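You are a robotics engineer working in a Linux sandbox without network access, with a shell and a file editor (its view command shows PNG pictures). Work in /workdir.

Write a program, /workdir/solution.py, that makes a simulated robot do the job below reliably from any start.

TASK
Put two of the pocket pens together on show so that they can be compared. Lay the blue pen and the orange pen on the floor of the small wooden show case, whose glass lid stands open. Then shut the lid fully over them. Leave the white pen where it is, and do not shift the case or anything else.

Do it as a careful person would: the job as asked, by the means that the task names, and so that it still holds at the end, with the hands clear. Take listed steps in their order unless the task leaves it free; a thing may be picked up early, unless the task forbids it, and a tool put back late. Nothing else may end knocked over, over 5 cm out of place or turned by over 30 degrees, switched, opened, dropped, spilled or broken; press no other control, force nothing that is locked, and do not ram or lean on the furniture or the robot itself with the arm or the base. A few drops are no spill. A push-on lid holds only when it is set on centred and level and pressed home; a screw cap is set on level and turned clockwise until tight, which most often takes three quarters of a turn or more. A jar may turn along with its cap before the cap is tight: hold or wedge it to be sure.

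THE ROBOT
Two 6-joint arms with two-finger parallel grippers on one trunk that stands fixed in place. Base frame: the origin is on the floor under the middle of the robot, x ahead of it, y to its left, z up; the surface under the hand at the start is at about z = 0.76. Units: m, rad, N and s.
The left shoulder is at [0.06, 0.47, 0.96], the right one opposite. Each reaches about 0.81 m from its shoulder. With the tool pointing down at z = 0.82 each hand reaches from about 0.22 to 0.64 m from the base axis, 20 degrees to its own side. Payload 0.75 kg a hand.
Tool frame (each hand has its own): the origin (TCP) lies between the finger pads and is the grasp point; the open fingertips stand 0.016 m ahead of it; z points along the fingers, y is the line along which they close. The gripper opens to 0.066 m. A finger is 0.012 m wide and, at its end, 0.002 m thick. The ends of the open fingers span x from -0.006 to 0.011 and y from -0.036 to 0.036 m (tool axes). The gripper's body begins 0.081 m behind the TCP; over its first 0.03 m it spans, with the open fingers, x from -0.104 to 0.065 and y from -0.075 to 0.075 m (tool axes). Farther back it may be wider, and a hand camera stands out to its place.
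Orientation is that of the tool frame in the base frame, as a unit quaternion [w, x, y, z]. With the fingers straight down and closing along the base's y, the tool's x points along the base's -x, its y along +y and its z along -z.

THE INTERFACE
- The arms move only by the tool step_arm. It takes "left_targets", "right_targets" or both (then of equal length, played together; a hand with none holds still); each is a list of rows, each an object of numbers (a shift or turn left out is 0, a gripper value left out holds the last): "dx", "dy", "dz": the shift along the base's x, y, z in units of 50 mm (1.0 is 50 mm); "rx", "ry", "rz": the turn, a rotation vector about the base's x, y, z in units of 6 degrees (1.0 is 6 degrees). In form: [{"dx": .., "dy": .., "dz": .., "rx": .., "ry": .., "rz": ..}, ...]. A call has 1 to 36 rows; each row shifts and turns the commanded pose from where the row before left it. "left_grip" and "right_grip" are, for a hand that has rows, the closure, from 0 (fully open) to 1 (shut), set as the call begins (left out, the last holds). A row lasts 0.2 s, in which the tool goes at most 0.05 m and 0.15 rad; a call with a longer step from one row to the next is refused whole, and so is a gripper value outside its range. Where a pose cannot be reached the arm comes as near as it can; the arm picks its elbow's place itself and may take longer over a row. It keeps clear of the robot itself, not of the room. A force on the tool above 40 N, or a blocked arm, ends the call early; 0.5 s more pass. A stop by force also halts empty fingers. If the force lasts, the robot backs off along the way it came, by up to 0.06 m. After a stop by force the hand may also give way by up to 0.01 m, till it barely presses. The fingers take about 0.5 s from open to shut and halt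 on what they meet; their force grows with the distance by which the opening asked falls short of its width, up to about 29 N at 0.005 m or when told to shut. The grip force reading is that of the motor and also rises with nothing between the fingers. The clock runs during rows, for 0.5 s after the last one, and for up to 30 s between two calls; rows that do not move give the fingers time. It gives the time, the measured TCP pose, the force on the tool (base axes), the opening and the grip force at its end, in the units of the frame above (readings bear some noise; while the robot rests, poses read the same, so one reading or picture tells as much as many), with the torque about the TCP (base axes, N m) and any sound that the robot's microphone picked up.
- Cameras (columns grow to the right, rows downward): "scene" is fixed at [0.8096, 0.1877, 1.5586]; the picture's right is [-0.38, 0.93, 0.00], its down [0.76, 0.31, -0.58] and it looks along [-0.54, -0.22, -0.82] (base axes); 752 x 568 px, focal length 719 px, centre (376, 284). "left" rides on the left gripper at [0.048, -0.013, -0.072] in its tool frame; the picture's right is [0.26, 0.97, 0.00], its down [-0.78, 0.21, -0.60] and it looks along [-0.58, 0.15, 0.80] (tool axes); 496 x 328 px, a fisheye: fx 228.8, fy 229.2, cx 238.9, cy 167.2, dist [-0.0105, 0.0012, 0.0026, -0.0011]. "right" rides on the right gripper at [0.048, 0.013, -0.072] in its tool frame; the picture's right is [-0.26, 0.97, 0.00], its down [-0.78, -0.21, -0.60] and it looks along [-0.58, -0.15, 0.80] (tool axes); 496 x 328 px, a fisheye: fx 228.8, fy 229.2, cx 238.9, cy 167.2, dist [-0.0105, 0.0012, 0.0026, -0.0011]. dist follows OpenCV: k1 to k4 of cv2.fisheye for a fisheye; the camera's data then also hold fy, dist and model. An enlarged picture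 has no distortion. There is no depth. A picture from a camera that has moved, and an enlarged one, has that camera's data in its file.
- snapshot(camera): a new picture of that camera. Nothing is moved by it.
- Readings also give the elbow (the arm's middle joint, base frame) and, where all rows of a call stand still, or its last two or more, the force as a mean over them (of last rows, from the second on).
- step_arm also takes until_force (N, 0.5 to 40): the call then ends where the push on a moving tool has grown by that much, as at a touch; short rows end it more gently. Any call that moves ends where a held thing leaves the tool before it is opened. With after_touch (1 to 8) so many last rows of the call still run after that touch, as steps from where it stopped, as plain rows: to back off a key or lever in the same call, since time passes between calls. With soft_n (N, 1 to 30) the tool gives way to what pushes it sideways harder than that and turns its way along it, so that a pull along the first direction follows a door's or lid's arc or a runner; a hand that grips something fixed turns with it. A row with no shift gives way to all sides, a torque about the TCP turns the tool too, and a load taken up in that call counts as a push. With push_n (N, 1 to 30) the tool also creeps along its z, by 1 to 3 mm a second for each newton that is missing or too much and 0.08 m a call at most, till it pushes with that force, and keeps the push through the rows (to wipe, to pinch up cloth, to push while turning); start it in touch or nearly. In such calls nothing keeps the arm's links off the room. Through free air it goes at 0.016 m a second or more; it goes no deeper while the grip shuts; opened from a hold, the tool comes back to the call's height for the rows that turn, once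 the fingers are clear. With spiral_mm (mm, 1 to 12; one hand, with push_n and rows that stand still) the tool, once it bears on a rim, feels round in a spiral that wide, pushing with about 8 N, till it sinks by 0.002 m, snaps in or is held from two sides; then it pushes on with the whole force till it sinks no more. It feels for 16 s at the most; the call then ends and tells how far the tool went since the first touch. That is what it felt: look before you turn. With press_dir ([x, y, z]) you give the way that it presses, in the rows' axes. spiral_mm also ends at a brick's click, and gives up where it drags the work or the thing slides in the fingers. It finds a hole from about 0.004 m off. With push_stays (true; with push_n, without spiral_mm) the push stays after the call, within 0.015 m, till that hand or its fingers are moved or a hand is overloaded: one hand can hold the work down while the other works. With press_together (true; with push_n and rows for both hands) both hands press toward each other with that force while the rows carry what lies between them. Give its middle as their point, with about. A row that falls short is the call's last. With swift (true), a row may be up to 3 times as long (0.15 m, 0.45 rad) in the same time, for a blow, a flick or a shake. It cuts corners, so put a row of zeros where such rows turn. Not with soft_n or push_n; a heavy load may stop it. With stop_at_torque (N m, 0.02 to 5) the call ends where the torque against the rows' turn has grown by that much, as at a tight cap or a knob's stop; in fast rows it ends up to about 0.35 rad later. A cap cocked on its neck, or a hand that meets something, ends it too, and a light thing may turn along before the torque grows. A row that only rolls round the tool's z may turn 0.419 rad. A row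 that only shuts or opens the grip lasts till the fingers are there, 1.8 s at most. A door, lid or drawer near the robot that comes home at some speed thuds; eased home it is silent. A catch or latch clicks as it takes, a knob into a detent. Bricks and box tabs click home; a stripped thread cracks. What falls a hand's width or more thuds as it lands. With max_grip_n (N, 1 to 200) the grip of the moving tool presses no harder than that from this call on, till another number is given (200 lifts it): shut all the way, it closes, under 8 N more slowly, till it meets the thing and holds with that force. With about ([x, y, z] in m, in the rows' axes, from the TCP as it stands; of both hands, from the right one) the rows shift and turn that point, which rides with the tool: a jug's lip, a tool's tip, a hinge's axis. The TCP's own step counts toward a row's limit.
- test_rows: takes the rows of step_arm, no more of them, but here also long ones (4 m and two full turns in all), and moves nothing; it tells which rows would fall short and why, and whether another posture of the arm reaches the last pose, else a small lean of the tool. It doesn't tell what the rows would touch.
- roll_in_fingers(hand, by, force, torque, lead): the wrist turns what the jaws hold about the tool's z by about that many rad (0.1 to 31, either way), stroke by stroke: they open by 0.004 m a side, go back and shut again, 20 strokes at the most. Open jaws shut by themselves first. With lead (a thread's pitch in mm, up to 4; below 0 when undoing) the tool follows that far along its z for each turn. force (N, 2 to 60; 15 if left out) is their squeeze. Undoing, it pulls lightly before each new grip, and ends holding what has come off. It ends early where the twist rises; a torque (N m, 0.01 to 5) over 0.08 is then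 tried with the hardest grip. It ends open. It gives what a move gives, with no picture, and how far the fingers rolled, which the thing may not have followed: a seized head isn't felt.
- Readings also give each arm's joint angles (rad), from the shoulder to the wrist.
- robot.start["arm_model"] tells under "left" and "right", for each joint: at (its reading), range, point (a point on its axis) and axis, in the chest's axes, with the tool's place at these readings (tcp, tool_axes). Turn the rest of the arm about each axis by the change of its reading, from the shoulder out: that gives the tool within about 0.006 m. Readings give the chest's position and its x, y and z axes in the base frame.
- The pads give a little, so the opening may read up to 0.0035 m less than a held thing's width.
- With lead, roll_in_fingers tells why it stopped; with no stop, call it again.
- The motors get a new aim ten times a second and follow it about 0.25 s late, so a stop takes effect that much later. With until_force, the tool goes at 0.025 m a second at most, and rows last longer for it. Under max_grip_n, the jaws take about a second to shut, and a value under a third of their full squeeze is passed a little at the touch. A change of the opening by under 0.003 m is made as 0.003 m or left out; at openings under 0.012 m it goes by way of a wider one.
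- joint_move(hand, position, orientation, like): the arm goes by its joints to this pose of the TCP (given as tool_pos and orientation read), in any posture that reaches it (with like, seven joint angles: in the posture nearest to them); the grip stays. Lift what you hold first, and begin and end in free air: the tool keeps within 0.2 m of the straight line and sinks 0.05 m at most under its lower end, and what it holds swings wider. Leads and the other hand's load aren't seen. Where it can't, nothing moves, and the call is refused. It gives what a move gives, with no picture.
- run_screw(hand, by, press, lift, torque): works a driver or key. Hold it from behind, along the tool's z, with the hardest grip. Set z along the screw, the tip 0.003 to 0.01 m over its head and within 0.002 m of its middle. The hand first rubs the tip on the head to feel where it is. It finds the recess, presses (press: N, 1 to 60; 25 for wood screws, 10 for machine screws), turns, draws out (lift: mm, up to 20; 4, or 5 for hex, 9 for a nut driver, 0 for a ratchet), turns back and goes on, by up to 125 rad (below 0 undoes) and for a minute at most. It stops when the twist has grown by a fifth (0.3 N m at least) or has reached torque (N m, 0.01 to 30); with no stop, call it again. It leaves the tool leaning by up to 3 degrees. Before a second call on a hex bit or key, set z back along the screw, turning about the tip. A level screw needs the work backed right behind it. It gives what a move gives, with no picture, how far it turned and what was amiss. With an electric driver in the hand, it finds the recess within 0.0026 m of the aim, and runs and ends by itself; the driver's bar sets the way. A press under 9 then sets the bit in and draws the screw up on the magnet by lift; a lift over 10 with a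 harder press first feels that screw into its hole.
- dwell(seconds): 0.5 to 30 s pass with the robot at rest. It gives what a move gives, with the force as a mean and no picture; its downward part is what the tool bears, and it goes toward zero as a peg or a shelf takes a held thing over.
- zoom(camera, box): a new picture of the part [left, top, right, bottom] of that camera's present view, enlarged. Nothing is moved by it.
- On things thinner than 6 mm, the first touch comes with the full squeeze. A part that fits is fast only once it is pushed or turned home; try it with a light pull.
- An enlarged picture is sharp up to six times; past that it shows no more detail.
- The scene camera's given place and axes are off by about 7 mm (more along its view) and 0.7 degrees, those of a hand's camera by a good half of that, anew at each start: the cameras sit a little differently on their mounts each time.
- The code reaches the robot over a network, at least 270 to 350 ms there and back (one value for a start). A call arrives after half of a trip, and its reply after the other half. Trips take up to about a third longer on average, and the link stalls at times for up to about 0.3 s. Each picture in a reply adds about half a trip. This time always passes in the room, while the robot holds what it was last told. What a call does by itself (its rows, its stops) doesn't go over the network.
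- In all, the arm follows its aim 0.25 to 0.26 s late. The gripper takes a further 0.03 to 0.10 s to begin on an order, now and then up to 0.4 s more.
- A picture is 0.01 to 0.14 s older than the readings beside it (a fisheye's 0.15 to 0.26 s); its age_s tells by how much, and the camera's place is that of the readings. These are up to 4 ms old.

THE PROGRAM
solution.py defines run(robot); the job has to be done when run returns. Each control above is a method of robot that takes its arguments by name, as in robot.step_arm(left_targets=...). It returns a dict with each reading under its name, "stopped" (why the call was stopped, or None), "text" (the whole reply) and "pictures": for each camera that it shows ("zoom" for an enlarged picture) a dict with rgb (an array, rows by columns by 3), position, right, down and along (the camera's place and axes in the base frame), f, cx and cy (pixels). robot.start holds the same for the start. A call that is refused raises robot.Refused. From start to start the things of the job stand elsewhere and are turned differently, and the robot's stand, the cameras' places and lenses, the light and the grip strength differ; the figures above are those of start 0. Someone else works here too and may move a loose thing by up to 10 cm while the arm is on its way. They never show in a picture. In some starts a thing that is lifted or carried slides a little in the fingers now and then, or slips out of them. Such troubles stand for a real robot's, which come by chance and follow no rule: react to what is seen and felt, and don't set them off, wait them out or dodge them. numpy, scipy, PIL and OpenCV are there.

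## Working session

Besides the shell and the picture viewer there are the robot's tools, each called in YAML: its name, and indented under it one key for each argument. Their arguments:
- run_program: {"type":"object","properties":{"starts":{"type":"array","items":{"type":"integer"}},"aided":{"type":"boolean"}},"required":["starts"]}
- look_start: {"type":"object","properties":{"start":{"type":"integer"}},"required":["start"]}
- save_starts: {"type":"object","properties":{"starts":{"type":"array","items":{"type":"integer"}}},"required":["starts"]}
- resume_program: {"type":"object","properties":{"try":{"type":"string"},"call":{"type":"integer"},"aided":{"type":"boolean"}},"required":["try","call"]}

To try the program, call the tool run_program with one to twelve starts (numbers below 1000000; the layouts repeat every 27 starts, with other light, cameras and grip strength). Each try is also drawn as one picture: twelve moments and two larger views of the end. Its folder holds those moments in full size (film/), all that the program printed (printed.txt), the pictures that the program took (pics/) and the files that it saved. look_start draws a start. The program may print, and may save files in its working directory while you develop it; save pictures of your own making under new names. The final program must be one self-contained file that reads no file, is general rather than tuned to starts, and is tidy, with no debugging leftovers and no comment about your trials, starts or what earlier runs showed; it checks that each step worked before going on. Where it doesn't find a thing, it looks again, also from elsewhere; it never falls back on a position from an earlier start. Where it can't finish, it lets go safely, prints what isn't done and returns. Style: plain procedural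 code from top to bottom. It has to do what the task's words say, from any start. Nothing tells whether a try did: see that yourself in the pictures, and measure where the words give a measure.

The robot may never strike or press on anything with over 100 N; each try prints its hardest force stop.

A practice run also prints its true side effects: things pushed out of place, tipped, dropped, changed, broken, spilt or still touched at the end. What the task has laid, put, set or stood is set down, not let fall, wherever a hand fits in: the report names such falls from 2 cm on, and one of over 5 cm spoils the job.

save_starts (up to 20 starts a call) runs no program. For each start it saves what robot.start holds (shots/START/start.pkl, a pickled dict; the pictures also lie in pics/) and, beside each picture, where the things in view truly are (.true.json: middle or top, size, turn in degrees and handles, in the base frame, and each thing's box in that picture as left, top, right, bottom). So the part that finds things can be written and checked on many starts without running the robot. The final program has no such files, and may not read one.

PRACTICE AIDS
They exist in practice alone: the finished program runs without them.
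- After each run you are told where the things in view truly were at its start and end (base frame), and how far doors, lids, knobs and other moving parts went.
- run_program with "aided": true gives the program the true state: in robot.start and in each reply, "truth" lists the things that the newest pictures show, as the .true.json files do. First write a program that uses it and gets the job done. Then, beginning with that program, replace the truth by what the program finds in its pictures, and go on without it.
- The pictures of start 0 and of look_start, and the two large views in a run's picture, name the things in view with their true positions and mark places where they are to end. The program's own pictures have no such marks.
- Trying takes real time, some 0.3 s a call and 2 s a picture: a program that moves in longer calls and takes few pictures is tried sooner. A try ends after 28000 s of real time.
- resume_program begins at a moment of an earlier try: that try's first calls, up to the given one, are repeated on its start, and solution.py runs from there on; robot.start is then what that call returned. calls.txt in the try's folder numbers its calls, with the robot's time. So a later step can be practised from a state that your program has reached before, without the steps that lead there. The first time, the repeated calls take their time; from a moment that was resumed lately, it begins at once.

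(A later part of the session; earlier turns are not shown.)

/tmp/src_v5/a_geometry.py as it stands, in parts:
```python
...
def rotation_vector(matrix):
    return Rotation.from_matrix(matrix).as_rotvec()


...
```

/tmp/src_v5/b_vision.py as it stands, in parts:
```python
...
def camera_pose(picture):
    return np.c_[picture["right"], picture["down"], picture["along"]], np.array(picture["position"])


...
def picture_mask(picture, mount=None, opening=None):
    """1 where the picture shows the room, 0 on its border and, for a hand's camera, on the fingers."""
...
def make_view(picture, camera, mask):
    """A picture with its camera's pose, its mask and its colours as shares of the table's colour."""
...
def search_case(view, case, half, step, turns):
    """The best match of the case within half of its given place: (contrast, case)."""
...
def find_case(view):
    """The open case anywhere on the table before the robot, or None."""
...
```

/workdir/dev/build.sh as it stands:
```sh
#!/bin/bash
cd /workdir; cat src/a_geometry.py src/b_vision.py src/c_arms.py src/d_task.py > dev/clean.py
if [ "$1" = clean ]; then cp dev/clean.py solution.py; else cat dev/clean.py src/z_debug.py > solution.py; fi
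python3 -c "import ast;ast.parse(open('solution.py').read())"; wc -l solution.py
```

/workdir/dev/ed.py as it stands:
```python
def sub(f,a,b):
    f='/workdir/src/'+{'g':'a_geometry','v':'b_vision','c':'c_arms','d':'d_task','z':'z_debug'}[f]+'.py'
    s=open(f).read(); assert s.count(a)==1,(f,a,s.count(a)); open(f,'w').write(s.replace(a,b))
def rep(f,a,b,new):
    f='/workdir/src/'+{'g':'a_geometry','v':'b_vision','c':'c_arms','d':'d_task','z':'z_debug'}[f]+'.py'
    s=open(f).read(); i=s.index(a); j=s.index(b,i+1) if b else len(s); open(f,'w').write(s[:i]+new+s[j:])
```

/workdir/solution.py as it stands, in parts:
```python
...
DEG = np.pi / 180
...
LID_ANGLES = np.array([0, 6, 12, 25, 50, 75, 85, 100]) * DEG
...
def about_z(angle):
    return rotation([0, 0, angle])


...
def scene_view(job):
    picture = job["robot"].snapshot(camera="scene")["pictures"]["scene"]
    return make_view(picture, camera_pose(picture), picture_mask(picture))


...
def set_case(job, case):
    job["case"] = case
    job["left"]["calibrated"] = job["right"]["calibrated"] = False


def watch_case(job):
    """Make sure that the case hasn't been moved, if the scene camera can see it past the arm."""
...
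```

```bash
cd /workdir && ls runs/031_start155/pics | grep png | tr '\n' ' '; python3 -c "
from PIL import Image, ImageDraw
import glob
d='runs/031_start155/pics/'
fs=[f for f in sorted(glob.glob(d+'*.png')) if 54<=int(f[len(d):][:3])<=112 and 'scene' not in f]+[d+'079_scene.png',d+'091_scene.png',d+'185_scene.png','runs/031_start173/pics/103_scene.png']
W=Image.new('RGB',(2000,330*((len(fs)+3)//4)))
for i,f in enumerate(fs):
    im=Image.open(f).convert('RGB')
    if 'scene' in f: im=im.crop((280,220,580,418)).resize((496,328))
    ImageDraw.Draw(im).text((5,5),f[-14:],fill=(255,0,255))
    W.paste(im,((i%4)*500,(i//4)*330))
W.save('/tmp/v155.png')
"
```

```text
000_left.png 000_right.png 000_scene.png 001_scene.png 004_scene.png 006_left.png 010_left.png 015_left.png 022_left.png 024_scene.png 025_left.png 030_scene.png 031_left.png 042_scene.png 046_left.png 049_scene.png 052_right.png 055_right.png 060_right.png 062_right.png 070_right.png 074_scene.png 075_right.png 079_scene.png 080_right.png 091_scene.png 094_right.png 097_scene.png 099_left.png 102_left.png 103_scene.png 106_scene.png 108_right.png 136_scene.png 137_scene.png 140_right.png 142_right.png 147_right.png 154_right.png 157_scene.png 158_right.png 161_scene.png 162_right.png 174_scene.png 177_right.png 179_scene.png 181_left.png 185_scene.png 186_scene.png 188_left.png 192_scene.png 193_scene.png 195_left.png 199_scene.png 210_left.png 
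```

View /tmp/v155.png

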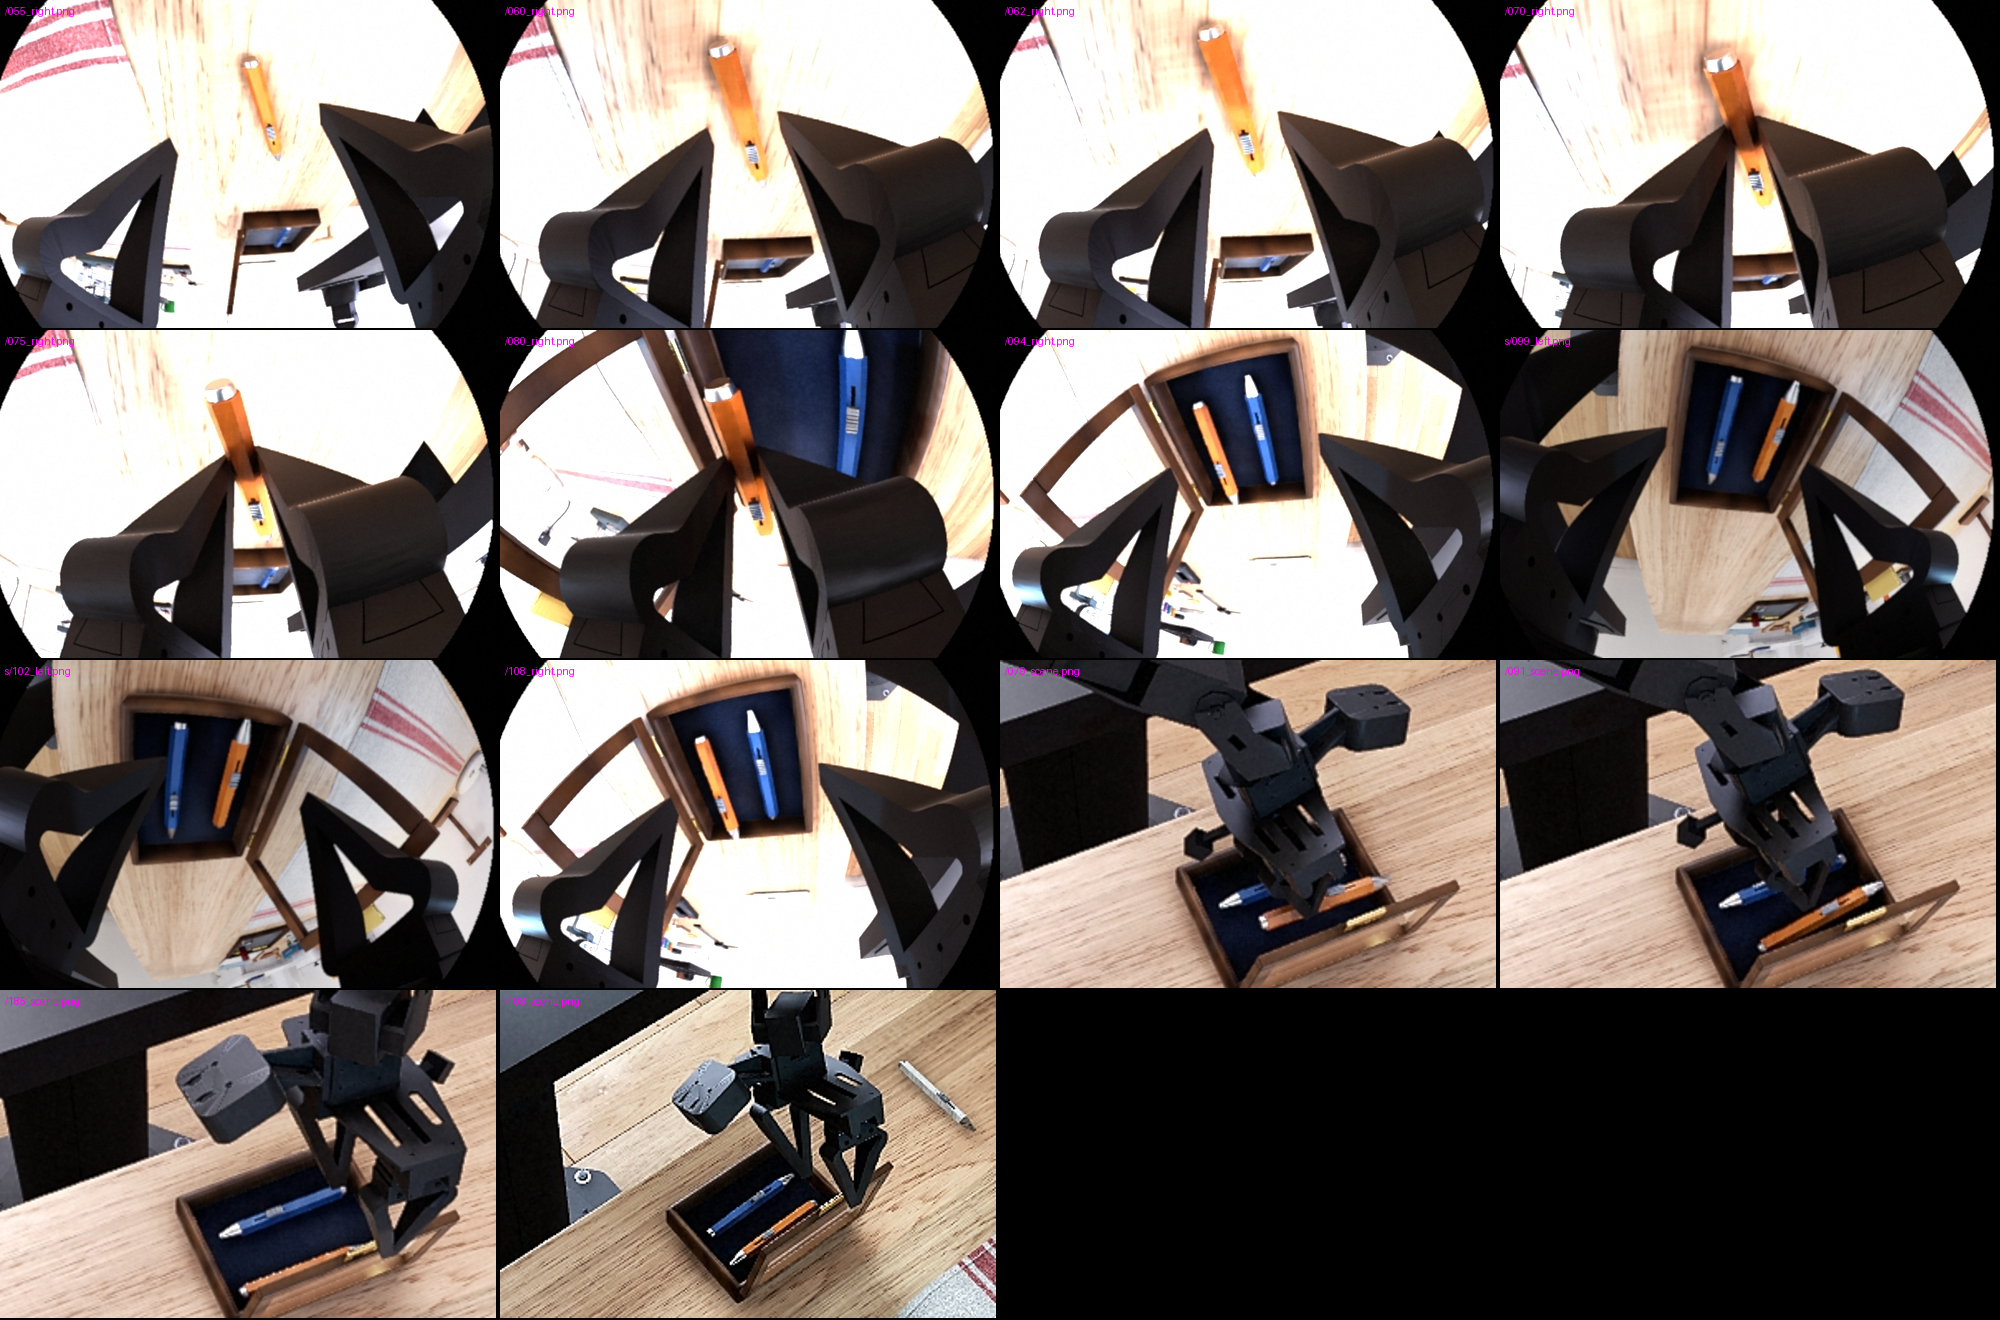

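```bash
cd /workdir && cat > dev/t70.py <<'E'
import os; os.environ['OMP_NUM_THREADS']=os.environ['OPENBLAS_NUM_THREADS']='1'
import sys,pickle,numpy as np,glob,cv2,json
cv2.setNumThreads(1)
sys.path.insert(0,'dev'); import clean as S
from multiprocessing import Pool
def load(f):
    p=json.load(open(f[:-4]+'.json')); p['rgb']=cv2.imread(f)[...,::-1].copy(); return p
def score(v,c): return S.search_case(v,c,(0.004,0.004),0.002,[0])[0]
def one(d):
    out=[]; before=None
    for f in sorted(glob.glob(d+'/pics/*_scene.png')):
        p=load(f); v=S.make_view(p,S.camera_pose(p),S.picture_mask(p)); c=S.find_case(v)
        before=before or c
        r=dict(file=f,case=c)
        if before: r['old']=score(v,before)
        if c: r.update(new=score(v,c),d=(c['origin']-before['origin'])[:2]*1000,turn=S.rotation_vector(c['axes']@before['axes'].T)[2]/S.DEG)
        out.append(r)
    return out
if __name__=='__main__':
    D=[d for d in sorted(glob.glob('runs/0*')) if d.split('/')[1]>='018']
    R=sum(Pool(2).map(one,D,1),[]); pickle.dump(R,open('/tmp/sc.pkl','wb'))
    print(len(R),'none',sum(r['case'] is None for r in R))
    for r in R:
        if r['case'] and(np.linalg.norm(r['d'])>7 or abs(r['turn'])>2): print(r['file'],r['d'].round(),round(r['turn'],1),'old %.3f new %.3f'%(r['old'],r['new']))
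    print('none at start:',[r['file'].split('/')[1] for r in R if r['case'] is None and r['file'].endswith(('000_scene.png','001_scene.png'))])
E
time timeout 575 python3 dev/t70.py
```

```text
1160 none 61
runs/022_start131/pics/102_scene.png [ 22. 116.] 4.2 old 0.035 new 0.229
runs/022_start131/pics/116_scene.png [ 22. 116.] 4.4 old 0.033 new 0.239
runs/022_start131/pics/117_scene.png [ 22. 116.] 4.4 old 0.033 new 0.243
runs/022_start131/pics/123_scene.png [ 22. 116.] 4.4 old 0.030 new 0.248
runs/022_start131/pics/128_scene.png [ 22. 116.] 4.4 old 0.030 new 0.246
runs/022_start131/pics/133_scene.png [ 22. 116.] 4.4 old 0.031 new 0.247
runs/022_start131/pics/137_scene.png [ 22. 116.] 4.4 old 0.031 new 0.245
runs/022_start131/pics/142_scene.png [ 22. 116.] 4.4 old 0.031 new 0.247
runs/022_start131/pics/146_scene.png [ 22. 116.] 4.3 old 0.030 new 0.247
runs/022_start131/pics/150_scene.png [ 22. 116.] 4.4 old 0.031 new 0.247
runs/022_start131/pics/154_scene.png [ 22. 116.] 4.4 old 0.031 new 0.247
runs/022_start131/pics/158_scene.png [ 22. 116.] 4.3 old 0.031 new 0.249
runs/022_start131/pics/162_scene.png [ 22. 116.] 4.4 old 0.030 new 0.247
runs/022_start131/pics/166_scene.png [ 22. 116.] 4.3 old 0.031 new 0.247
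runs/022_start131/pics/170_scene.png [ 22. 116.] 4.4 old 0.030 new 0.247
runs/022_start131/pics/188_scene.png [ 22. 116.] 4.4 old 0.032 new 0.242
runs/022_start131/pics/205_scene.png [ 22. 116.] 4.3 old 0.037 new 0.189
runs/026_start154/pics/035_scene.png [ 4. -0.] 2.5 old 0.185 new 0.219
runs/029_start145/pics/075_scene.png [ 1. -2.] 2.1 old 0.238 new 0.248
runs/029_start145/pics/092_scene.png [ 0. -2.] 2.2 old 0.240 new 0.246
runs/030_start155/pics/128_scene.png [-7. -1.] -1.2 old 0.232 new 0.253
runs/031_start155/pics/185_scene.png [-15.   0.] -2.8 old 0.192 new 0.167
runs/031_start155/pics/186_scene.png [-15.   0.] -2.8 old 0.193 new 0.169
runs/031_start164/pics/029_scene.png [-4.  1.] -3.0 old 0.220 new 0.216
runs/031_start173/pics/103_scene.png [-14.   0.] 0.3 old 0.212 new 0.156
runs/031_start173/pics/104_scene.png [-14.  -0.] 0.4 old 0.209 new 0.145
runs/031_start173/pics/110_scene.png [-14.   0.] 0.3 old 0.232 new 0.168
none at start: ['018_start109', '018_start109', '031_start169']
real	8m8.112s
user	15m10.471s
sys	0m45.974s
```

```bash
cd /workdir && python3 - <<'E'
import sys; sys.path.insert(0,'dev')
from ed import sub
sub('v','''def fit_case(view, case, half=0.03):
''','''def case_match(view, case):
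    """How well the view shows the case, with its lid at the given angle, close to its given place."""
    return search_case(view, case, (0.006, 0.006), 0.002, [0])[0]


def fit_case(view, case, half=0.03):
''')
sub('d','''    case, before = find_case(scene_view(job)), job["case"]
    if case and (np.linalg.norm(case["origin"] - before["origin"]) > 0.012
                 or abs(rotation_vector(case["axes"] @ before["axes"].T)[2]) > 3 * DEG):
        set_case(job, case)
''','''    view = scene_view(job)
    case, before = find_case(view), job["case"]
    differs = case and (np.linalg.norm(case["origin"] - before["origin"]) > 0.012
                        or abs(rotation_vector(case["axes"] @ before["axes"].T)[2]) > 3 * DEG)
    if differs and case_match(view, case) > case_match(view, before):
        set_case(job, case)
''')
sub('d','''    job["case"]["lid"] = max(LID_ANGLES, key=lambda angle: search_case(view, dict(job["case"], lid=angle),
                                                                       (0.006, 0.006), 0.002, [0])[0])
''','''    job["case"]["lid"] = max(LID_ANGLES, key=lambda angle: case_match(view, dict(job["case"], lid=angle)))
''')
E
dev/build.sh clean && diff /tmp/clean_v5.py solution.py; cat > dev/t71.py <<'E'
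import os; os.environ['OMP_NUM_THREADS']=os.environ['OPENBLAS_NUM_THREADS']='1'
import sys,pickle,numpy as np,glob,cv2,json
sys.path.insert(0,'dev'); import clean as S
def load(f):
    p=json.load(open(f[:-4]+'.json')); p['rgb']=cv2.imread(f)[...,::-1].copy(); return p
def view(f): p=load(f); return S.make_view(p,S.camera_pose(p),S.picture_mask(p))
def moved(v,before):
    S.scene_view=lambda job:v
    try: S.watch_case(dict(case=before,left={},right={})); return False
    except RuntimeError: return True
for d,n in [('031_start155','185'),('031_start155','186'),('031_start173','103'),('031_start173','104'),('031_start173','110'),('031_start164','029'),('022_start131','102'),('022_start131','205')]:
    print(d,n,moved(view(f'runs/{d}/pics/{n}_scene.png'),S.find_case(view(f'runs/{d}/pics/000_scene.png'))))
hits=[]
for d in sorted(glob.glob('runs/031*')):
    v=view(d+'/pics/004_scene.png' if os.path.exists(d+'/pics/004_scene.png') else d+'/pics/000_scene.png'); c=S.find_case(v)
    if c: hits.append([moved(v,dict(c,origin=c['origin']+[x,y,0],axes=S.about_z(t*S.DEG)@c['axes'])) for x,y,t in[(0.014,0,0),(-0.014,0,0),(0,0.014,0),(0,-0.014,0),(0,0,5),(0.04,0.04,0)]])
print('real moves noticed',np.sum(hits,0),'of',len(hits))
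E
python3 dev/t71.py
```

```text
1207 solution.py
334a335,339
> def case_match(view, case):
>     """How well the view shows the case, with its lid at the given angle, close to its given place."""
>     return search_case(view, case, (0.006, 0.006), 0.002, [0])[0]
> 
> 
743,745c748,752
<     case, before = find_case(scene_view(job)), job["case"]
<     if case and (np.linalg.norm(case["origin"] - before["origin"]) > 0.012
<                  or abs(rotation_vector(case["axes"] @ before["axes"].T)[2]) > 3 * DEG):
---
>     view = scene_view(job)
>     case, before = find_case(view), job["case"]
>     differs = case and (np.linalg.norm(case["origin"] - before["origin"]) > 0.012
>                         or abs(rotation_vector(case["axes"] @ before["axes"].T)[2]) > 3 * DEG)
>     if differs and case_match(view, case) > case_match(view, before):
1123,1124c1130
<     job["case"]["lid"] = max(LID_ANGLES, key=lambda angle: search_case(view, dict(job["case"], lid=angle),
<                                                                        (0.006, 0.006), 0.002, [0])[0])
---
>     job["case"]["lid"] = max(LID_ANGLES, key=lambda angle: case_match(view, dict(job["case"], lid=angle)))
031_start155 185 False
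031_start155 186 False
031_start173 103 False
031_start173 104 False
031_start173 110 False
031_start164 029 False
022_start131 102 True
022_start131 205 True
real moves noticed [12 12 12 12 12 12] of 12
```

```bash
cd /workdir && cp solution.py /tmp/clean_v6.py && rm -rf /tmp/src_v6 && cp -r src /tmp/src_v6
```

```text
(no output)
```

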